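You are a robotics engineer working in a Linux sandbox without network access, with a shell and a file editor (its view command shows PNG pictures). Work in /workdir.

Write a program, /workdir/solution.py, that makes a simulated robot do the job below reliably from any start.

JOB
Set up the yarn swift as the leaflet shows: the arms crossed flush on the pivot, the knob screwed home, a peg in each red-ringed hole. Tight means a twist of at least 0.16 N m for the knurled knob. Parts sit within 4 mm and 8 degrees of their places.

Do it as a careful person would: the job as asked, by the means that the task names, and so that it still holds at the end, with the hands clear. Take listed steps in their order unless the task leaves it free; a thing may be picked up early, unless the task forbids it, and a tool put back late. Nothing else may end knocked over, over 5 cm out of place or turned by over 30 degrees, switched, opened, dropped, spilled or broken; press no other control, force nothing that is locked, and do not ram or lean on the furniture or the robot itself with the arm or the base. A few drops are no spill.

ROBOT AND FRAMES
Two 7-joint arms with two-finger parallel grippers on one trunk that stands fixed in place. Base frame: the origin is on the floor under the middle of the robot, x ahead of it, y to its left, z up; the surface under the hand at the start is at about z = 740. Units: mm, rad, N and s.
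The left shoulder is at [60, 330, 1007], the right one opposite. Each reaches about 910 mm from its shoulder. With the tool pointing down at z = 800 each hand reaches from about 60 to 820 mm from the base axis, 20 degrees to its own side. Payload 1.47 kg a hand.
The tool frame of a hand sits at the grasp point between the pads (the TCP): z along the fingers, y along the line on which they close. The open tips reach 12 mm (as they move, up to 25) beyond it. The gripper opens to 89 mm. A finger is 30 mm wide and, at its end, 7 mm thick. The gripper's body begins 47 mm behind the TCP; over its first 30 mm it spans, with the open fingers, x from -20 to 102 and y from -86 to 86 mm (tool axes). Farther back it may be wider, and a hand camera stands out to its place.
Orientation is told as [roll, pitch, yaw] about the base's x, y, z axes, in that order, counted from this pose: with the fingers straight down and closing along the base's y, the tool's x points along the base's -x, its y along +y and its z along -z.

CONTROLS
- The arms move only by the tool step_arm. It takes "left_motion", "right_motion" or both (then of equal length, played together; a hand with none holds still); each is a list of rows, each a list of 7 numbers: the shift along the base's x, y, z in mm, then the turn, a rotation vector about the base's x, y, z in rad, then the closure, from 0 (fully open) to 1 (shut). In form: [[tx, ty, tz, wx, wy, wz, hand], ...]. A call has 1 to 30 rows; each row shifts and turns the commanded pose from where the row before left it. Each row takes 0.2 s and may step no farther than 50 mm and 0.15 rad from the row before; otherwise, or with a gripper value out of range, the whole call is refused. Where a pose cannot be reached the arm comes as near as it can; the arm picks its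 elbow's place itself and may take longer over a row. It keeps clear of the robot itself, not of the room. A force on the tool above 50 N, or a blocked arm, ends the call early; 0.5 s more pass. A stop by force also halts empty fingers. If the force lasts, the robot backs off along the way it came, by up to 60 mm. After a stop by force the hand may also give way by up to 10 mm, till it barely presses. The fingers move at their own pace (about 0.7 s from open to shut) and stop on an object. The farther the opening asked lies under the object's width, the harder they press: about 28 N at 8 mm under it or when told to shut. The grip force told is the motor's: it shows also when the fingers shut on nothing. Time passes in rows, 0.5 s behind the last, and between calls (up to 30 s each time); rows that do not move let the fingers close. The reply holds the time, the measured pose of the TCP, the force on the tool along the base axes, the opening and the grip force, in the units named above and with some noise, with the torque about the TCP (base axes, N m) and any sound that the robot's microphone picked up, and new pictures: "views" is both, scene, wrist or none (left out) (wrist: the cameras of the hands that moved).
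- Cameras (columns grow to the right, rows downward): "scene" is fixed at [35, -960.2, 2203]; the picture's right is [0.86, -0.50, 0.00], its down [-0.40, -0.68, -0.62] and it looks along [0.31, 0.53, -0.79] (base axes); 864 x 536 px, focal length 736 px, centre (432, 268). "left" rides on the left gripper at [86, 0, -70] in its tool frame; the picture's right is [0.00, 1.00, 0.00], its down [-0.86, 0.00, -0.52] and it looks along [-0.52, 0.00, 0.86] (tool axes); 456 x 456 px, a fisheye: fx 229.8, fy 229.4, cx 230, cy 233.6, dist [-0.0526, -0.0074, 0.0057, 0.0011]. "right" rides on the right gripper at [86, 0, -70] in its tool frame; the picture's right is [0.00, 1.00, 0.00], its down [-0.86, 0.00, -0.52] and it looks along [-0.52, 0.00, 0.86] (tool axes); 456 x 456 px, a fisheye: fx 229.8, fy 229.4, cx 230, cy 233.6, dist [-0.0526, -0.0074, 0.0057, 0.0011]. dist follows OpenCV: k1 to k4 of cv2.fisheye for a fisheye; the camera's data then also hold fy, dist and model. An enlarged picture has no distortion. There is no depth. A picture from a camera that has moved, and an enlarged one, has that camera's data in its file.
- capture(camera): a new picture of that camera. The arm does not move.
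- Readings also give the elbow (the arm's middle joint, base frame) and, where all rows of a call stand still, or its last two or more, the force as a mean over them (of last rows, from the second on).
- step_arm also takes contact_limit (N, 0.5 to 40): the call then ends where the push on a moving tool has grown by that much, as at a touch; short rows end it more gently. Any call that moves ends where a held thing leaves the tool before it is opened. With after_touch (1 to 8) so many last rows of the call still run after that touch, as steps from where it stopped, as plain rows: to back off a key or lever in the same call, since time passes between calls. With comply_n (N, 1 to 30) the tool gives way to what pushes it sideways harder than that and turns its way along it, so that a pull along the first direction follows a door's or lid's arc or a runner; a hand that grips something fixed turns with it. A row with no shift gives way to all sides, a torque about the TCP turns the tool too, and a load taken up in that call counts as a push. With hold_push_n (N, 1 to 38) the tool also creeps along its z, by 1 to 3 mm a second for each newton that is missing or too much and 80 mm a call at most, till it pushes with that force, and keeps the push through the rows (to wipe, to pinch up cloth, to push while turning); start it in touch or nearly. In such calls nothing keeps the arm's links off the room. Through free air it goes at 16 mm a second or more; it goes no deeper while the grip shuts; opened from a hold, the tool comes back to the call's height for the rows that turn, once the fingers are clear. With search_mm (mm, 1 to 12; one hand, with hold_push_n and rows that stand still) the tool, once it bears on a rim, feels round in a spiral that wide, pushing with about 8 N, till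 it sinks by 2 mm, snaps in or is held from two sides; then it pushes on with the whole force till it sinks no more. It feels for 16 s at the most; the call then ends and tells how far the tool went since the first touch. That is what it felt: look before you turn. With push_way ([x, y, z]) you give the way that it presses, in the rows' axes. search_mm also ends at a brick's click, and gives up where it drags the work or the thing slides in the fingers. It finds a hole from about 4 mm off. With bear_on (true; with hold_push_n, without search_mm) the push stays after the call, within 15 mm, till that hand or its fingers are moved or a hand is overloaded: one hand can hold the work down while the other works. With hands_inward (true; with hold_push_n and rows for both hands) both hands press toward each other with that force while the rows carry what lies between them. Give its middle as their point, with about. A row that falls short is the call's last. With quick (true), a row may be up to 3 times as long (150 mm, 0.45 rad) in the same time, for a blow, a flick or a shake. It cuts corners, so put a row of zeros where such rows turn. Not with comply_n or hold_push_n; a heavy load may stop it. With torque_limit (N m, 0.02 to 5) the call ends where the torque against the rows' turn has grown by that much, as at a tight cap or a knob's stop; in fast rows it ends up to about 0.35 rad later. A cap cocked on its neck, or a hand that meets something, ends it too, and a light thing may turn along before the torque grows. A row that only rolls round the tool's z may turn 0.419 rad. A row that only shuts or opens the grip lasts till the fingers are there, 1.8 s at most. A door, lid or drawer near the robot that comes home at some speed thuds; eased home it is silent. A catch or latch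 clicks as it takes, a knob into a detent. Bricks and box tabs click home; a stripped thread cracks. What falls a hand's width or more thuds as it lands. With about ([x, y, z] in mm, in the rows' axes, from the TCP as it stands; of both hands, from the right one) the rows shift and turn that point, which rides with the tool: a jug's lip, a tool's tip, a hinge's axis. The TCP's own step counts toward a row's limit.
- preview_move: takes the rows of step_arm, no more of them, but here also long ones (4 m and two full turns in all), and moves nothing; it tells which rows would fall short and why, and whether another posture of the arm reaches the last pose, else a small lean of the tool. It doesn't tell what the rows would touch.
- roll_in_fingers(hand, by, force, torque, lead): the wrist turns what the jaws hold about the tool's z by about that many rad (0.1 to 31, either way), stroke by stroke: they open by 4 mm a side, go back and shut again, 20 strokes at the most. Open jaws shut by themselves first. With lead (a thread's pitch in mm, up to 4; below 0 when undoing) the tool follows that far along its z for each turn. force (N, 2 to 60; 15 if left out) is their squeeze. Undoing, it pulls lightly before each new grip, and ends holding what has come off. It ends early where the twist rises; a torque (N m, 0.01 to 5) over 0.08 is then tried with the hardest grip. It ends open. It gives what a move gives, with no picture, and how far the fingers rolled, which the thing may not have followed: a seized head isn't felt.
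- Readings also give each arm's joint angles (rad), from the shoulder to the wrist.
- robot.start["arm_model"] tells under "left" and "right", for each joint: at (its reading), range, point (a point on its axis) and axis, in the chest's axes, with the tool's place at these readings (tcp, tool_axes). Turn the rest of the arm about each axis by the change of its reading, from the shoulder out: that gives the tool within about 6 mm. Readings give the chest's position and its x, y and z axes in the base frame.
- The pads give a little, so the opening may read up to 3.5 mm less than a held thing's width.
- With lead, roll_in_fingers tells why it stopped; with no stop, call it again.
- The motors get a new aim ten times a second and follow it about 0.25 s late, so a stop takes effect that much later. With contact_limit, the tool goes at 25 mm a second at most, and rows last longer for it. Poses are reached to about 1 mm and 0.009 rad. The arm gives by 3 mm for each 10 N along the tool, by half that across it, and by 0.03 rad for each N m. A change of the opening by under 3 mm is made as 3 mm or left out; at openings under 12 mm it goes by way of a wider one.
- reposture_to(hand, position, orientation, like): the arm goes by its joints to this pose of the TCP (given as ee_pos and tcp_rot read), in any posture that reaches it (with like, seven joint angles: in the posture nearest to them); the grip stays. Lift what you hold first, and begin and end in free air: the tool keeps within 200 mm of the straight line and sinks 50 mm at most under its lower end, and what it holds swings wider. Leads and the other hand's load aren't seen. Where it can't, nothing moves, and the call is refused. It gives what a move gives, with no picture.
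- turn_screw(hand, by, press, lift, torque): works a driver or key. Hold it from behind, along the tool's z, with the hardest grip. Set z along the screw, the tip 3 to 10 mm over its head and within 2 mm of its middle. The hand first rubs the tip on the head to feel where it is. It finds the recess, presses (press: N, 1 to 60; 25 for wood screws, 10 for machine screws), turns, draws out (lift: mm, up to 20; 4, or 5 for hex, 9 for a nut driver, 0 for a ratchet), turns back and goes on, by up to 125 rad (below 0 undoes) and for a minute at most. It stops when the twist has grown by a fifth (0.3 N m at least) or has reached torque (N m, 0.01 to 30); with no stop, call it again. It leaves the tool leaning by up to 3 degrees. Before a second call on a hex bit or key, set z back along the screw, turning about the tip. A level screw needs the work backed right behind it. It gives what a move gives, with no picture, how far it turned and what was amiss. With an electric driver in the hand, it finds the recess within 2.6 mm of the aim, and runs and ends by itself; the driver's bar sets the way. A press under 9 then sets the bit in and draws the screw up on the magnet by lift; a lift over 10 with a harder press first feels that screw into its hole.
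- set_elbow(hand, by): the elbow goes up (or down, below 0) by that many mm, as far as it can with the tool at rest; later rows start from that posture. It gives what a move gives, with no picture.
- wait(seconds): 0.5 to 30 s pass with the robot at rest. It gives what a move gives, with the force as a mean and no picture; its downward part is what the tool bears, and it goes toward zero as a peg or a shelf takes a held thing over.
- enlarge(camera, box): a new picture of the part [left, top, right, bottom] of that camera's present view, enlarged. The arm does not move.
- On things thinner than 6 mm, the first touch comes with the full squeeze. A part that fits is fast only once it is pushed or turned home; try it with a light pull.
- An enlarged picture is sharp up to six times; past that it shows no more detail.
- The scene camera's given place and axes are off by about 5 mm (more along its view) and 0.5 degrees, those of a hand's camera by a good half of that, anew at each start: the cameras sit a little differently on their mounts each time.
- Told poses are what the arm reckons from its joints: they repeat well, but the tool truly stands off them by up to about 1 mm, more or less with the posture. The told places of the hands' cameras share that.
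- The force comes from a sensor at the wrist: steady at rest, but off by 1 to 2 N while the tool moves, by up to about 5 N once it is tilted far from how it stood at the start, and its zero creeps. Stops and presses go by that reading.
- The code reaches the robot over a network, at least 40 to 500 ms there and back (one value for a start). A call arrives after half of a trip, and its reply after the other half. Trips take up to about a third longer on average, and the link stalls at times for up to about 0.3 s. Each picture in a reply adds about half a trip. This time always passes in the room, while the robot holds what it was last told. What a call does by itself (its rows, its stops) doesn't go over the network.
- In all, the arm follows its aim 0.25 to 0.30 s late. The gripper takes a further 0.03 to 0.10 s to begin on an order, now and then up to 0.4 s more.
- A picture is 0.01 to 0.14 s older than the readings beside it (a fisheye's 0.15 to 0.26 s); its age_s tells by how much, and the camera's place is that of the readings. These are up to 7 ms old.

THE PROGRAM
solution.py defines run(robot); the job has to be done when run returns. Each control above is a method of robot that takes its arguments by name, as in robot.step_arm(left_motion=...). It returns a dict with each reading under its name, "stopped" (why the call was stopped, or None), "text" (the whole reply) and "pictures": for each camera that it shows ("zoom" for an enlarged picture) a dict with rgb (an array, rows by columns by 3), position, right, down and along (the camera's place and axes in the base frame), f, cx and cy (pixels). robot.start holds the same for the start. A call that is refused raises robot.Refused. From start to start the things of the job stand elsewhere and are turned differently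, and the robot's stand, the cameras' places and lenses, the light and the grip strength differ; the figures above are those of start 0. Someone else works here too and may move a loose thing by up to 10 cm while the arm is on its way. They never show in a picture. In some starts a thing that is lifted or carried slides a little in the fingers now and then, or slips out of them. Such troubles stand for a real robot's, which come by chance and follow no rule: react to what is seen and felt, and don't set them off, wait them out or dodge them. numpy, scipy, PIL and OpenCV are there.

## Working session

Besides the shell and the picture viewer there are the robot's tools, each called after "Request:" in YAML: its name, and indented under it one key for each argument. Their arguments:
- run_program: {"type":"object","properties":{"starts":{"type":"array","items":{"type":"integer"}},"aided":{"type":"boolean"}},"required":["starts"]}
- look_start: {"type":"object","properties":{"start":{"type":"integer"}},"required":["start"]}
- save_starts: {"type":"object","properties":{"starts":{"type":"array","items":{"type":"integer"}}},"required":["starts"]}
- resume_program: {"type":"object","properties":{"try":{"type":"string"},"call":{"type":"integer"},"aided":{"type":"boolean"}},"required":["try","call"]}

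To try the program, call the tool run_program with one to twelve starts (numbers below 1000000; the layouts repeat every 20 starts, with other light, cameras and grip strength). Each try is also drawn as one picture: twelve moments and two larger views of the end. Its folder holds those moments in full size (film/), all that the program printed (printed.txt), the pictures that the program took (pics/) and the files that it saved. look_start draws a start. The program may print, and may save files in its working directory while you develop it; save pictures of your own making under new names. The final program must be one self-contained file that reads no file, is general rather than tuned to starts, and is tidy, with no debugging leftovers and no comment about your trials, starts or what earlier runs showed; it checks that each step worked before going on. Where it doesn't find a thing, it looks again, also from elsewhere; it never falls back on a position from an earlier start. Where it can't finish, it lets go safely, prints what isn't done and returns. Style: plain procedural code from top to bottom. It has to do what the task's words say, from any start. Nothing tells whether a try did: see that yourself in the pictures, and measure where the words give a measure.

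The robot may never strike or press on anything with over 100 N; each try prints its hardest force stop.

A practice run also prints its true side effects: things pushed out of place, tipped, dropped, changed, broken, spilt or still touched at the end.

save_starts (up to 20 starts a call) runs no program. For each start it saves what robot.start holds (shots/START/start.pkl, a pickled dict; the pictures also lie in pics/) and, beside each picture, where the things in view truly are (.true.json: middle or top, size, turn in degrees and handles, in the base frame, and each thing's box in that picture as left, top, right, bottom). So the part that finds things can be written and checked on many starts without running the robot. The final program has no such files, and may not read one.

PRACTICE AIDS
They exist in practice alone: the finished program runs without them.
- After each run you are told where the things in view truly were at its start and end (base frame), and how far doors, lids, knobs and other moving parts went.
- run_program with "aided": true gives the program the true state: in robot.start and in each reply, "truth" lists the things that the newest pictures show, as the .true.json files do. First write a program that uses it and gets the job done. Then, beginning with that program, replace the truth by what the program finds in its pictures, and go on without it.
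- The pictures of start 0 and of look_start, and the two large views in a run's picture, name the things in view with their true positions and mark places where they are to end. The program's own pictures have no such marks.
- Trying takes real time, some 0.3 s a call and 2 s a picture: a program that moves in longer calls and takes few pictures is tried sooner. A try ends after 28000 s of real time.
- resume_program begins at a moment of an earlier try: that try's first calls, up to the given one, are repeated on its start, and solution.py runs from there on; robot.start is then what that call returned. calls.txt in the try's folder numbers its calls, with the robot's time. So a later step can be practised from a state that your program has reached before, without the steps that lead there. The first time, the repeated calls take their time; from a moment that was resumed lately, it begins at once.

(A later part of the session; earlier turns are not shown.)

Request:
run_program:
  starts: [4,5,6,7,8,10,11,12,14,17,18,19]

```text
start 4: the program ran to its end; ended at 38 s after 24 calls; force stops 0; side effects: none; picture: runs/018_start4/film.png
truly, at the start (base frame, mm): swift base middle [475.0, -150.0, 781.0], turned -53.0 degrees; dark swift arm middle [505.0, 112.0, 749.0], turned 4.0 degrees; pale swift arm middle [561.0, 213.0, 749.0], turned -4.0 degrees; yarn peg middle [316.0, -363.0, 800.0], turned -91.0 degrees; yarn peg middle [368.0, -364.0, 800.0], turned -91.0 degrees; yarn peg middle [420.0, -364.0, 800.0], turned -91.0 degrees; yarn peg middle [472.0, -365.0, 800.0], turned -91.0 degrees; knurled knob middle [562.0, -321.0, 751.0], turned 92.0 degrees; peg holder middle [394.0, -364.0, 750.0], turned -91.0 degrees; knob nut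 middle [358.0, 338.0, 752.0], turned -90.0 degrees
truly, at the end (base frame, mm): swift base middle [475.0, -150.0, 781.0], turned -53.0 degrees; dark swift arm middle [505.0, 112.0, 749.0], turned 4.0 degrees; pale swift arm middle [561.0, 213.0, 749.0], turned -4.0 degrees; yarn peg middle [316.0, -363.0, 800.0], turned -91.0 degrees; yarn peg middle [368.0, -364.0, 800.0], turned -91.0 degrees; yarn peg middle [420.0, -364.0, 800.0], turned -91.0 degrees; yarn peg middle [472.0, -365.0, 800.0], turned -91.0 degrees; knurled knob middle [562.0, -321.0, 751.0], turned 92.0 degrees; felt carrot middle [363.0, 719.0, 798.0], turned -90.0 degrees; basket handle middle [363.0, 560.0, 757.0], turned -90.0 degrees; carrot holder middle [363.0, 775.0, 750.0], turned -90.0 degrees; yellow picket middle [462.0, 774.0, 791.0], turned -90.0 degrees; knob nut middle [358.0, 400.0, 752.0], turned -90.0 degrees; peg holder middle [394.0, -364.0, 750.0], turned -91.0 degrees; basket base middle [513.0, 585.0, 816.0], turned -90.0 degrees; yellow picket middle [506.0, 774.0, 791.0], turned -90.0 degrees
37s each)
    ~~~~~~~~~~^^^^^^^^^^^^^^^^^^^^^^^^^^^^
  File "solution.py", line 937, in note_parts
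    options += [(score, look, floor, pose)] * (score > ENOUGH[look])
               ~~~~~~~~~~~~~~~~~~~~~~~~~~~~~^~~~~~~~~~~~~~~~~~~~~~~~
TypeError: can't multiply sequence by non-int of type 'numpy.bool'

start 5: the program ran to its end; ended at 45 s after 28 calls; force stops 0; side effects: none; picture: runs/018_start5/film.png
truly, at the start (base frame, mm): swift base middle [638.0, 85.0, 781.0], turned 37.0 degrees; dark swift arm middle [530.0, 289.0, 749.0], turned -5.0 degrees; pale swift arm middle [589.0, 392.0, 749.0], turned 0.0 degrees; yarn peg middle [465.0, -207.0, 800.0], turned -83.0 degrees; yarn peg middle [517.0, -201.0, 800.0], turned -83.0 degrees; yarn peg middle [568.0, -194.0, 800.0], turned -83.0 degrees; yarn peg middle [620.0, -188.0, 800.0], turned -83.0 degrees; knurled knob middle [376.0, -98.0, 751.0], turned -51.0 degrees; peg holder middle [543.0, -198.0, 750.0], turned -83.0 degrees
truly, at the end (base frame, mm): swift base middle [638.0, 85.0, 781.0], turned 37.0 degrees; dark swift arm middle [530.0, 289.0, 749.0], turned -5.0 degrees; pale swift arm middle [589.0, 392.0, 749.0], turned 0.0 degrees; yarn peg middle [465.0, -207.0, 800.0], turned -83.0 degrees; yarn peg middle [517.0, -201.0, 800.0], turned -83.0 degrees; yarn peg middle [568.0, -194.0, 800.0], turned -83.0 degrees; yarn peg middle [620.0, -188.0, 800.0], turned -83.0 degrees; knurled knob middle [376.0, -98.0, 751.0], turned -51.0 degrees; knob nut middle [408.0, 550.0, 752.0], turned -90.0 degrees; peg holder middle [543.0, -198.0, 750.0], turned -83.0 degrees; basket handle middle [413.0, 710.0, 757.0], turned -90.0 degrees; knob nut middle [408.0, 488.0, 752.0], turned -90.0 degrees; felt carrot middle [413.0, 869.0, 798.0], turned -90.0 degrees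; felt carrot middle [413.0, 925.0, 798.0], turned -90.0 degrees
45s each)
    ~~~~~~~~~~^^^^^^^^^^^^^^^^^^^^^^^^^^^^
  File "solution.py", line 937, in note_parts
    options += [(score, look, floor, pose)] * (score > ENOUGH[look])
               ~~~~~~~~~~~~~~~~~~~~~~~~~~~~~^~~~~~~~~~~~~~~~~~~~~~~~
TypeError: can't multiply sequence by non-int of type 'numpy.bool'

start 6: the program ran to its end; ended at 41 s after 26 calls; force stops 0; side effects: none; picture: runs/018_start6/film.png
truly, at the start (base frame, mm): swift base middle [596.0, 72.0, 781.0], turned 162.0 degrees; dark swift arm middle [655.0, 244.0, 749.0], turned -8.0 degrees; pale swift arm middle [740.0, 385.0, 749.0], turned 174.0 degrees; yarn peg middle [499.0, -137.0, 800.0], turned -81.0 degrees; yarn peg middle [550.0, -129.0, 800.0], turned -81.0 degrees; yarn peg middle [602.0, -121.0, 800.0], turned -81.0 degrees; yarn peg middle [653.0, -113.0, 800.0], turned -81.0 degrees; knurled knob middle [758.0, -197.0, 751.0], turned 5.0 degrees; knob nut middle [508.0, 488.0, 752.0], turned -90.0 degrees
truly, at the end (base frame, mm): swift base middle [596.0, 72.0, 781.0], turned 162.0 degrees; dark swift arm middle [655.0, 244.0, 749.0], turned -8.0 degrees; pale swift arm middle [740.0, 385.0, 749.0], turned 174.0 degrees; yarn peg middle [499.0, -137.0, 800.0], turned -81.0 degrees; yarn peg middle [550.0, -129.0, 800.0], turned -81.0 degrees; yarn peg middle [602.0, -121.0, 800.0], turned -81.0 degrees; yarn peg middle [653.0, -113.0, 800.0], turned -81.0 degrees; knurled knob middle [758.0, -197.0, 751.0], turned 5.0 degrees; peg holder middle [576.0, -125.0, 750.0], turned -81.0 degrees; knob nut middle [508.0, 550.0, 752.0], turned -90.0 degrees; basket handle middle [513.0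, 710.0, 757.0], turned -90.0 degrees; knob nut middle [508.0, 488.0, 752.0], turned -90.0 degrees
41s each)
    ~~~~~~~~~~^^^^^^^^^^^^^^^^^^^^^^^^^^^^
  File "solution.py", line 937, in note_parts
    options += [(score, look, floor, pose)] * (score > ENOUGH[look])
               ~~~~~~~~~~~~~~~~~~~~~~~~~~~~~^~~~~~~~~~~~~~~~~~~~~~~~
TypeError: can't multiply sequence by non-int of type 'numpy.bool'

start 7: the program ran to its end; ended at 37 s after 25 calls; force stops 0; side effects: none; picture: runs/018_start7/film.png
truly, at the start (base frame, mm): swift base middle [646.0, -89.0, 781.0], turned -30.0 degrees; dark swift arm middle [572.0, 132.0, 749.0], turned 1.0 degrees; pale swift arm middle [553.0, 211.0, 749.0], turned 4.0 degrees; yarn peg middle [464.0, -274.0, 800.0], turned -102.0 degrees; yarn peg middle [515.0, -285.0, 800.0], turned -102.0 degrees; yarn peg middle [566.0, -296.0, 800.0], turned -102.0 degrees; yarn peg middle [616.0, -307.0, 800.0], turned -102.0 degrees; knurled knob middle [699.0, -280.0, 751.0], turned 80.0 degrees; peg holder middle [540.0, -291.0, 750.0], turned -102.0 degrees; knob nut middle [458.0, 338.0, 752.0], turned -90.0 degrees; knob nut middle [458.0, 400.0, 752.0], turned -90.0 degrees; basket hoop middle [618.0, 380.0, 747.0], turned 0.0 degrees
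truly, at the end (base frame, mm): swift base middle [646.0, -89.0, 781.0], turned -30.0 degrees; dark swift arm middle [572.0, 132.0, 749.0], turned 1.0 degrees; pale swift arm middle [553.0, 211.0, 749.0], turned 4.0 degrees; yarn peg middle [464.0, -274.0, 800.0], turned -102.0 degrees; yarn peg middle [515.0, -285.0, 800.0], turned -102.0 degrees; yarn peg middle [566.0, -296.0, 800.0], turned -102.0 degrees; yarn peg middle [616.0, -307.0, 800.0], turned -102.0 degrees; knurled knob middle [699.0, -280.0, 751.0], turned 80.0 degrees; felt carrot middle [463.0, 719.0, 798.0], turned -90.0 degrees; felt carrot middle [463.0, 775.0, 798.0], turned -90.0 degrees; basket handle middle [463.0, 560.0, 757.0], turned -90.0 degrees; peg holder middle [540.0, -291.0, 750.0], turned -102.0 degrees; carrot holder middle [463.0, 775.0, 750.0], turned -90.0 degrees; knob nut middle [458.0, 400.0, 752.0], turned -90.0 degrees; yellow picket middle [562.0, 774.0, 791.0], turned -90.0 degrees
37s each)
    ~~~~~~~~~~^^^^^^^^^^^^^^^^^^^^^^^^^^^^
  File "solution.py", line 937, in note_parts
    options += [(score, look, floor, pose)] * (score > ENOUGH[look])
               ~~~~~~~~~~~~~~~~~~~~~~~~~~~~~^~~~~~~~~~~~~~~~~~~~~~~~
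TypeError: can't multiply sequence by non-int of type 'numpy.bool'

start 8: the program ran to its end; ended at 49 s after 27 calls; force stops 0; side effects: none; picture: runs/018_start8/film.png
truly, at the start (base frame, mm): swift base middle [449.0, -82.0, 781.0], turned -59.0 degrees; dark swift arm middle [462.0, 193.0, 749.0], turned 1.0 degrees; pale swift arm middle [521.0, 281.0, 749.0], turned 6.0 degrees; yarn peg middle [359.0, -309.0, 800.0], turned -81.0 degrees; yarn peg middle [411.0, -301.0, 800.0], turned -81.0 degrees; yarn peg middle [462.0, -293.0, 800.0], turned -81.0 degrees; yarn peg middle [513.0, -285.0, 800.0], turned -81.0 degrees; knurled knob middle [604.0, -105.0, 751.0], turned -163.0 degrees; peg holder middle [436.0, -297.0, 750.0], turned -81.0 degrees; knob nut middle [358.0, 388.0, 752.0], turned -90.0 degrees; basket hoop middle [518.0, 430.0, 747.0], turned 0.0 degrees; knob nut middle [358.0, 450.0, 752.0], turned -90.0 degrees; leaflet middle [809.0, -79.0, 873.0], turned -92.0 degrees
truly, at the end (base frame, mm): swift base middle [449.0, -82.0, 781.0], turned -59.0 degrees; dark swift arm middle [462.0, 193.0, 749.0], turned 1.0 degrees; pale swift arm middle [521.0, 281.0, 749.0], turned 6.0 degrees; yarn peg middle [359.0, -309.0, 800.0], turned -81.0 degrees; yarn peg middle [411.0, -301.0, 800.0], turned -81.0 degrees; yarn peg middle [462.0, -293.0, 800.0], turned -81.0 degrees; yarn peg middle [513.0, -285.0, 800.0], turned -81.0 degrees; knurled knob middle [604.0, -105.0, 751.0], turned -163.0 degrees; felt carrot middle [363.0, 769.0, 798.0], turned -90.0 degrees; basket handle middle [363.0, 610.0, 757.0], turned -90.0 degrees; felt carrot middle [363.0, 825.0, 798.0], turned -90.0 degrees; knob nut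 middle [358.0, 450.0, 752.0], turned -90.0 degrees; peg holder middle [436.0, -297.0, 750.0], turned -81.0 degrees; carrot holder middle [363.0, 825.0, 750.0], turned -90.0 degrees; knob nut middle [358.0, 388.0, 752.0], turned -90.0 degrees; yellow picket middle [462.0, 824.0, 791.0], turned -90.0 degrees
48s each)
    ~~~~~~~~~~^^^^^^^^^^^^^^^^^^^^^^^^^^^^
  File "solution.py", line 937, in note_parts
    options += [(score, look, floor, pose)] * (score > ENOUGH[look])
               ~~~~~~~~~~~~~~~~~~~~~~~~~~~~~^~~~~~~~~~~~~~~~~~~~~~~~
TypeError: can't multiply sequence by non-int of type 'numpy.bool'

start 10: the program ran to its end; ended at 36 s after 25 calls; force stops 0; side effects: none; picture: runs/018_start10/film.png
truly, at the start (base frame, mm): swift base middle [595.0, 38.0, 781.0], turned -128.0 degrees; dark swift arm middle [592.0, 251.0, 749.0], turned -3.0 degrees; pale swift arm middle [567.0, 337.0, 749.0], turned -171.0 degrees; yarn peg middle [515.0, -154.0, 800.0], turned -91.0 degrees; yarn peg middle [567.0, -154.0, 800.0], turned -91.0 degrees; yarn peg middle [619.0, -155.0, 800.0], turned -91.0 degrees; yarn peg middle [671.0, -155.0, 800.0], turned -91.0 degrees; knurled knob middle [750.0, -189.0, 751.0], turned -126.0 degrees; knob nut middle [458.0, 438.0, 752.0], turned -90.0 degrees
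truly, at the end (base frame, mm): swift base middle [595.0, 38.0, 781.0], turned -128.0 degrees; dark swift arm middle [592.0, 251.0, 749.0], turned -3.0 degrees; pale swift arm middle [567.0, 337.0, 749.0], turned -171.0 degrees; yarn peg middle [515.0, -154.0, 800.0], turned -91.0 degrees; yarn peg middle [567.0, -154.0, 800.0], turned -91.0 degrees; yarn peg middle [619.0, -155.0, 800.0], turned -91.0 degrees; yarn peg middle [671.0, -155.0, 800.0], turned -91.0 degrees; knurled knob middle [750.0, -189.0, 751.0], turned -126.0 degrees; peg holder middle [593.0, -154.0, 750.0], turned -91.0 degrees; basket handle middle [463.0, 660.0, 757.0], turned -90.0 degrees; knob nut middle [458.0, 500.0, 752.0], turned -90.0 degrees; felt carrot middle [463.0, 819.0, 798.0], turned -90.0 degrees; knob nut middle [458.0, 438.0, 752.0], turned -90.0 degrees; felt carrot middle [463.0, 875.0, 798.0], turned -90.0 degrees
36s each)
    ~~~~~~~~~~^^^^^^^^^^^^^^^^^^^^^^^^^^^^
  File "solution.py", line 937, in note_parts
    options += [(score, look, floor, pose)] * (score > ENOUGH[look])
               ~~~~~~~~~~~~~~~~~~~~~~~~~~~~~^~~~~~~~~~~~~~~~~~~~~~~~
TypeError: can't multiply sequence by non-int of type 'numpy.bool'

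start 11: the program ran to its end; ended at 49 s after 28 calls; force stops 0; side effects: none; picture: runs/018_start11/film.png
truly, at the start (base frame, mm): swift base middle [578.0, 55.0, 781.0], turned 64.0 degrees; dark swift arm middle [514.0, 208.0, 749.0], turned -4.0 degrees; pale swift arm middle [670.0, 379.0, 749.0], turned 162.0 degrees; yarn peg middle [483.0, -97.0, 800.0], turned -90.0 degrees; yarn peg middle [535.0, -97.0, 800.0], turned -90.0 degrees; yarn peg middle [587.0, -97.0, 800.0], turned -90.0 degrees; yarn peg middle [639.0, -97.0, 800.0], turned -90.0 degrees; knurled knob middle [656.0, -171.0, 751.0], turned -16.0 degrees; peg holder middle [561.0, -97.0, 750.0], turned -90.0 degrees; knob nut middle [408.0, 488.0, 752.0], turned -90.0 degrees; knob nut middle [408.0, 550.0, 752.0], turned -90.0 degrees
truly, at the end (base frame, mm): swift base middle [578.0, 55.0, 781.0], turned 64.0 degrees; dark swift arm middle [514.0, 208.0, 749.0], turned -4.0 degrees; pale swift arm middle [670.0, 379.0, 749.0], turned 162.0 degrees; yarn peg middle [483.0, -97.0, 800.0], turned -90.0 degrees; yarn peg middle [535.0, -97.0, 800.0], turned -90.0 degrees; yarn peg middle [587.0, -97.0, 800.0], turned -90.0 degrees; yarn peg middle [639.0, -97.0, 800.0], turned -90.0 degrees; knurled knob middle [656.0, -171.0, 751.0], turned -16.0 degrees; peg holder middle [561.0, -97.0, 750.0], turned -90.0 degrees; knob nut middle [408.0, 550.0, 752.0], turned -90.0 degrees; basket handle middle [413.0, 710.0, 757.0], turned -90.0 degrees; knob nut middle [408.0, 488.0, 752.0], turned -90.0 degrees; felt carrot middle [413.0, 869.0, 798.0], turned -90.0 degrees; felt carrot middle [413.0, 925.0, 798.0], turned -90.0 degrees
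48s each)
    ~~~~~~~~~~^^^^^^^^^^^^^^^^^^^^^^^^^^^^
  File "solution.py", line 937, in note_parts
    options += [(score, look, floor, pose)] * (score > ENOUGH[look])
               ~~~~~~~~~~~~~~~~~~~~~~~~~~~~~^~~~~~~~~~~~~~~~~~~~~~~~
TypeError: can't multiply sequence by non-int of type 'numpy.bool'

start 12: the program ran to its end; ended at 40 s after 25 calls; force stops 0; side effects: none; picture: runs/018_start12/film.png
truly, at the start (base frame, mm): swift base middle [548.0, 367.0, 781.0], turned -159.0 degrees; dark swift arm middle [301.0, 635.0, 749.0], turned -144.0 degrees; pale swift arm middle [447.0, 550.0, 749.0], turned 39.0 degrees; yarn peg middle [614.0, 215.0, 800.0], turned -48.0 degrees; yarn peg middle [653.0, 250.0, 800.0], turned -48.0 degrees; yarn peg middle [691.0, 285.0, 800.0], turned -48.0 degrees; yarn peg middle [730.0, 319.0, 800.0], turned -48.0 degrees; knurled knob middle [630.0, 504.0, 751.0], turned 40.0 degrees; knob nut middle [120.0, 669.0, 752.0], turned -45.0 degrees; peg holder middle [672.0, 267.0, 750.0], turned -48.0 degrees; knob nut middle [76.0, 713.0, 752.0], turned -45.0 degrees; basket hoop middle [203.0, 812.0, 747.0], turned 45.0 degrees
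truly, at the end (base frame, mm): swift base middle [548.0, 367.0, 781.0], turned -159.0 degrees; dark swift arm middle [301.0, 635.0, 749.0], turned -144.0 degrees; pale swift arm middle [447.0, 550.0, 749.0], turned 39.0 degrees; yarn peg middle [614.0, 215.0, 800.0], turned -48.0 degrees; yarn peg middle [653.0, 250.0, 800.0], turned -48.0 degrees; yarn peg middle [691.0, 285.0, 800.0], turned -48.0 degrees; yarn peg middle [730.0, 319.0, 800.0], turned -48.0 degrees; knurled knob middle [630.0, 504.0, 751.0], turned 40.0 degrees; knob nut middle [120.0, 669.0, 752.0], turned -45.0 degrees; knob nut middle [76.0, 713.0, 752.0], turned -45.0 degrees; basket hoop middle [203.0, 812.0, 747.0], turned 45.0 degrees
40s each)
    ~~~~~~~~~~^^^^^^^^^^^^^^^^^^^^^^^^^^^^
  File "solution.py", line 937, in note_parts
    options += [(score, look, floor, pose)] * (score > ENOUGH[look])
               ~~~~~~~~~~~~~~~~~~~~~~~~~~~~~^~~~~~~~~~~~~~~~~~~~~~~~
TypeError: can't multiply sequence by non-int of type 'numpy.bool'

start 14: the program ran to its end; ended at 35 s after 24 calls; force stops 0; side effects: none; picture: runs/018_start14/film.png
truly, at the start (base frame, mm): swift base middle [641.0, -174.0, 781.0], turned 118.0 degrees; dark swift arm middle [583.0, 0.0, 749.0], turned -9.0 degrees; pale swift arm middle [557.0, 148.0, 749.0], turned -1.0 degrees; yarn peg middle [563.0, -397.0, 800.0], turned -74.0 degrees; yarn peg middle [613.0, -383.0, 800.0], turned -74.0 degrees; yarn peg middle [663.0, -369.0, 800.0], turned -74.0 degrees; yarn peg middle [713.0, -354.0, 800.0], turned -74.0 degrees; knurled knob middle [780.0, -394.0, 751.0], turned 0.0 degrees; peg holder middle [638.0, -376.0, 750.0], turned -74.0 degrees; knob nut middle [458.0, 288.0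, 752.0], turned -90.0 degrees
truly, at the end (base frame, mm): swift base middle [641.0, -174.0, 781.0], turned 118.0 degrees; dark swift arm middle [583.0, 0.0, 749.0], turned -9.0 degrees; pale swift arm middle [557.0, 148.0, 749.0], turned -1.0 degrees; yarn peg middle [563.0, -397.0, 800.0], turned -74.0 degrees; yarn peg middle [613.0, -383.0, 800.0], turned -74.0 degrees; yarn peg middle [663.0, -369.0, 800.0], turned -74.0 degrees; yarn peg middle [713.0, -354.0, 800.0], turned -74.0 degrees; knurled knob middle [780.0, -394.0, 751.0], turned 0.0 degrees; felt carrot middle [463.0, 669.0, 798.0], turned -90.0 degrees; felt carrot middle [463.0, 725.0, 798.0], turned -90.0 degrees; basket handle middle [463.0, 510.0, 757.0], turned -90.0 degrees; carrot holder middle [463.0, 725.0, 750.0], turned -90.0 degrees; yellow picket middle [562.0, 724.0, 791.0], turned -90.0 degrees
35s each)
    ~~~~~~~~~~^^^^^^^^^^^^^^^^^^^^^^^^^^^^
  File "solution.py", line 937, in note_parts
    options += [(score, look, floor, pose)] * (score > ENOUGH[look])
               ~~~~~~~~~~~~~~~~~~~~~~~~~~~~~^~~~~~~~~~~~~~~~~~~~~~~~
TypeError: can't multiply sequence by non-int of type 'numpy.bool'

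start 17: the program ran to its end; ended at 35 s after 24 calls; force stops 0; side effects: none; picture: runs/018_start17/film.png
truly, at the start (base frame, mm): swift base middle [461.0, -203.0, 781.0], turned -89.0 degrees; dark swift arm middle [474.0, 60.0, 749.0], turned -1.0 degrees; pale swift arm middle [485.0, 178.0, 749.0], turned 179.0 degrees; yarn peg middle [353.0, -340.0, 800.0], turned -87.0 degrees; yarn peg middle [405.0, -337.0, 800.0], turned -87.0 degrees; yarn peg middle [457.0, -335.0, 800.0], turned -87.0 degrees; yarn peg middle [509.0, -332.0, 800.0], turned -87.0 degrees; knurled knob middle [590.0, -151.0, 751.0], turned -12.0 degrees; peg holder middle [431.0, -336.0, 750.0], turned -87.0 degrees; knob nut middle [358.0, 288.0, 752.0], turned -90.0 degrees; basket hoop middle [518.0, 330.0, 747.0], turned 0.0 degrees; leaflet middle [802.0, -41.0, 873.0], turned -85.0 degrees; knob nut middle [358.0, 350.0, 752.0], turned -90.0 degrees
truly, at the end (base frame, mm): swift base middle [461.0, -203.0, 781.0], turned -89.0 degrees; dark swift arm middle [474.0, 60.0, 749.0], turned -1.0 degrees; pale swift arm middle [485.0, 178.0, 749.0], turned 179.0 degrees; yarn peg middle [353.0, -340.0, 800.0], turned -87.0 degrees; yarn peg middle [405.0, -337.0, 800.0], turned -87.0 degrees; yarn peg middle [457.0, -335.0, 800.0], turned -87.0 degrees; yarn peg middle [509.0, -332.0, 800.0], turned -87.0 degrees; knurled knob middle [590.0, -151.0, 751.0], turned -12.0 degrees; felt carrot middle [363.0, 669.0, 798.0], turned -90.0 degrees; basket handle middle [363.0, 510.0, 757.0], turned -90.0 degrees; carrot holder middle [363.0, 725.0, 750.0], turned -90.0 degrees; yellow picket middle [462.0, 724.0, 791.0], turned -90.0 degrees;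 peg holder middle [431.0, -336.0, 750.0], turned -87.0 degrees; yellow picket middle [506.0, 724.0, 791.0], turned -90.0 degrees; basket base middle [513.0, 535.0, 816.0], turned -90.0 degrees; lilac picket middle [550.0, 724.0, 791.0], turned -90.0 degrees
35s each)
    ~~~~~~~~~~^^^^^^^^^^^^^^^^^^^^^^^^^^^^
  File "solution.py", line 937, in note_parts
    options += [(score, look, floor, pose)] * (score > ENOUGH[look])
               ~~~~~~~~~~~~~~~~~~~~~~~~~~~~~^~~~~~~~~~~~~~~~~~~~~~~~
TypeError: can't multiply sequence by non-int of type 'numpy.bool'

start 18: the program ran to its end; ended at 42 s after 26 calls; force stops 0; side effects: none; picture: runs/018_start18/film.png
truly, at the start (base frame, mm): swift base middle [721.0, -114.0, 781.0], turned 9.0 degrees; dark swift arm middle [621.0, 134.0, 749.0], turned -179.0 degrees; pale swift arm middle [650.0, 245.0, 749.0], turned -165.0 degrees; yarn peg middle [491.0, -364.0, 800.0], turned -90.0 degrees; yarn peg middle [543.0, -363.0, 800.0], turned -90.0 degrees; yarn peg middle [595.0, -363.0, 800.0], turned -90.0 degrees; yarn peg middle [647.0, -363.0, 800.0], turned -90.0 degrees; knurled knob middle [496.0, -292.0, 751.0], turned -125.0 degrees; peg holder middle [569.0, -363.0, 750.0], turned -90.0 degrees
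truly, at the end (base frame, mm): swift base middle [721.0, -114.0, 781.0], turned 9.0 degrees; dark swift arm middle [621.0, 134.0, 749.0], turned -179.0 degrees; pale swift arm middle [650.0, 245.0, 749.0], turned -165.0 degrees; yarn peg middle [491.0, -364.0, 800.0], turned -90.0 degrees; yarn peg middle [543.0, -363.0, 800.0], turned -90.0 degrees; yarn peg middle [595.0, -363.0, 800.0], turned -90.0 degrees; yarn peg middle [647.0, -363.0, 800.0], turned -90.0 degrees; knurled knob middle [496.0, -292.0, 751.0], turned -125.0 degrees; felt carrot middle [513.0, 719.0, 798.0], turned -90.0 degrees; felt carrot middle [513.0, 775.0, 798.0], turned -90.0 degrees; basket handle middle [513.0, 560.0, 757.0], turned -90.0 degrees; carrot holder middle [513.0, 775.0, 750.0], turned -90.0 degrees; peg holder middle [569.0, -363.0, 750.0], turned -90.0 degrees
41s each)
    ~~~~~~~~~~^^^^^^^^^^^^^^^^^^^^^^^^^^^^
  File "solution.py", line 937, in note_parts
    options += [(score, look, floor, pose)] * (score > ENOUGH[look])
               ~~~~~~~~~~~~~~~~~~~~~~~~~~~~~^~~~~~~~~~~~~~~~~~~~~~~~
TypeError: can't multiply sequence by non-int of type 'numpy.bool'

start 19: the program ran to its end; ended at 40 s after 26 calls; force stops 0; side effects: none; picture: runs/018_start19/film.png
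truly, at the start (base frame, mm): swift base middle [714.0, -182.0, 781.0], turned 112.0 degrees; dark swift arm middle [633.0, 135.0, 749.0], turned 2.0 degrees; pale swift arm middle [650.0, 224.0, 749.0], turned -4.0 degrees; yarn peg middle [497.0, -355.0, 800.0], turned -93.0 degrees; yarn peg middle [549.0, -358.0, 800.0], turned -93.0 degrees; yarn peg middle [601.0, -360.0, 800.0], turned -93.0 degrees; yarn peg middle [653.0, -363.0, 800.0], turned -93.0 degrees; knurled knob middle [804.0, -333.0, 751.0], turned -118.0 degrees; peg holder middle [575.0, -359.0, 750.0], turned -93.0 degrees; knob nut middle [508.0, 338.0, 752.0], turned -90.0 degrees; knob nut middle [508.0, 400.0, 752.0], turned -90.0 degrees; basket hoop middle [668.0, 380.0, 747.0], turned 0.0 degrees
truly, at the end (base frame, mm): swift base middle [714.0, -182.0, 781.0], turned 112.0 degrees; dark swift arm middle [633.0, 135.0, 749.0], turned 2.0 degrees; pale swift arm middle [650.0, 224.0, 749.0], turned -4.0 degrees; yarn peg middle [497.0, -355.0, 800.0], turned -93.0 degrees; yarn peg middle [549.0, -358.0, 800.0], turned -93.0 degrees; yarn peg middle [601.0, -360.0, 800.0], turned -93.0 degrees; yarn peg middle [653.0, -363.0, 800.0], turned -93.0 degrees; knurled knob middle [804.0, -333.0, 751.0], turned -118.0 degrees; felt carrot middle [513.0, 719.0, 798.0], turned -90.0 degrees; felt carrot middle [513.0, 775.0, 798.0], turned -90.0 degrees; basket handle middle [513.0, 560.0, 757.0], turned -90.0 degrees; carrot holder middle [513.0, 775.0, 750.0], turned -90.0 degrees; peg holder middle [575.0, -359.0, 750.0], turned -93.0 degrees
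39s each)
    ~~~~~~~~~~^^^^^^^^^^^^^^^^^^^^^^^^^^^^
  File "solution.py", line 937, in note_parts
    options += [(score, look, floor, pose)] * (score > ENOUGH[look])
               ~~~~~~~~~~~~~~~~~~~~~~~~~~~~~^~~~~~~~~~~~~~~~~~~~~~~~
TypeError: can't multiply sequence by non-int of type 'numpy.bool'
```

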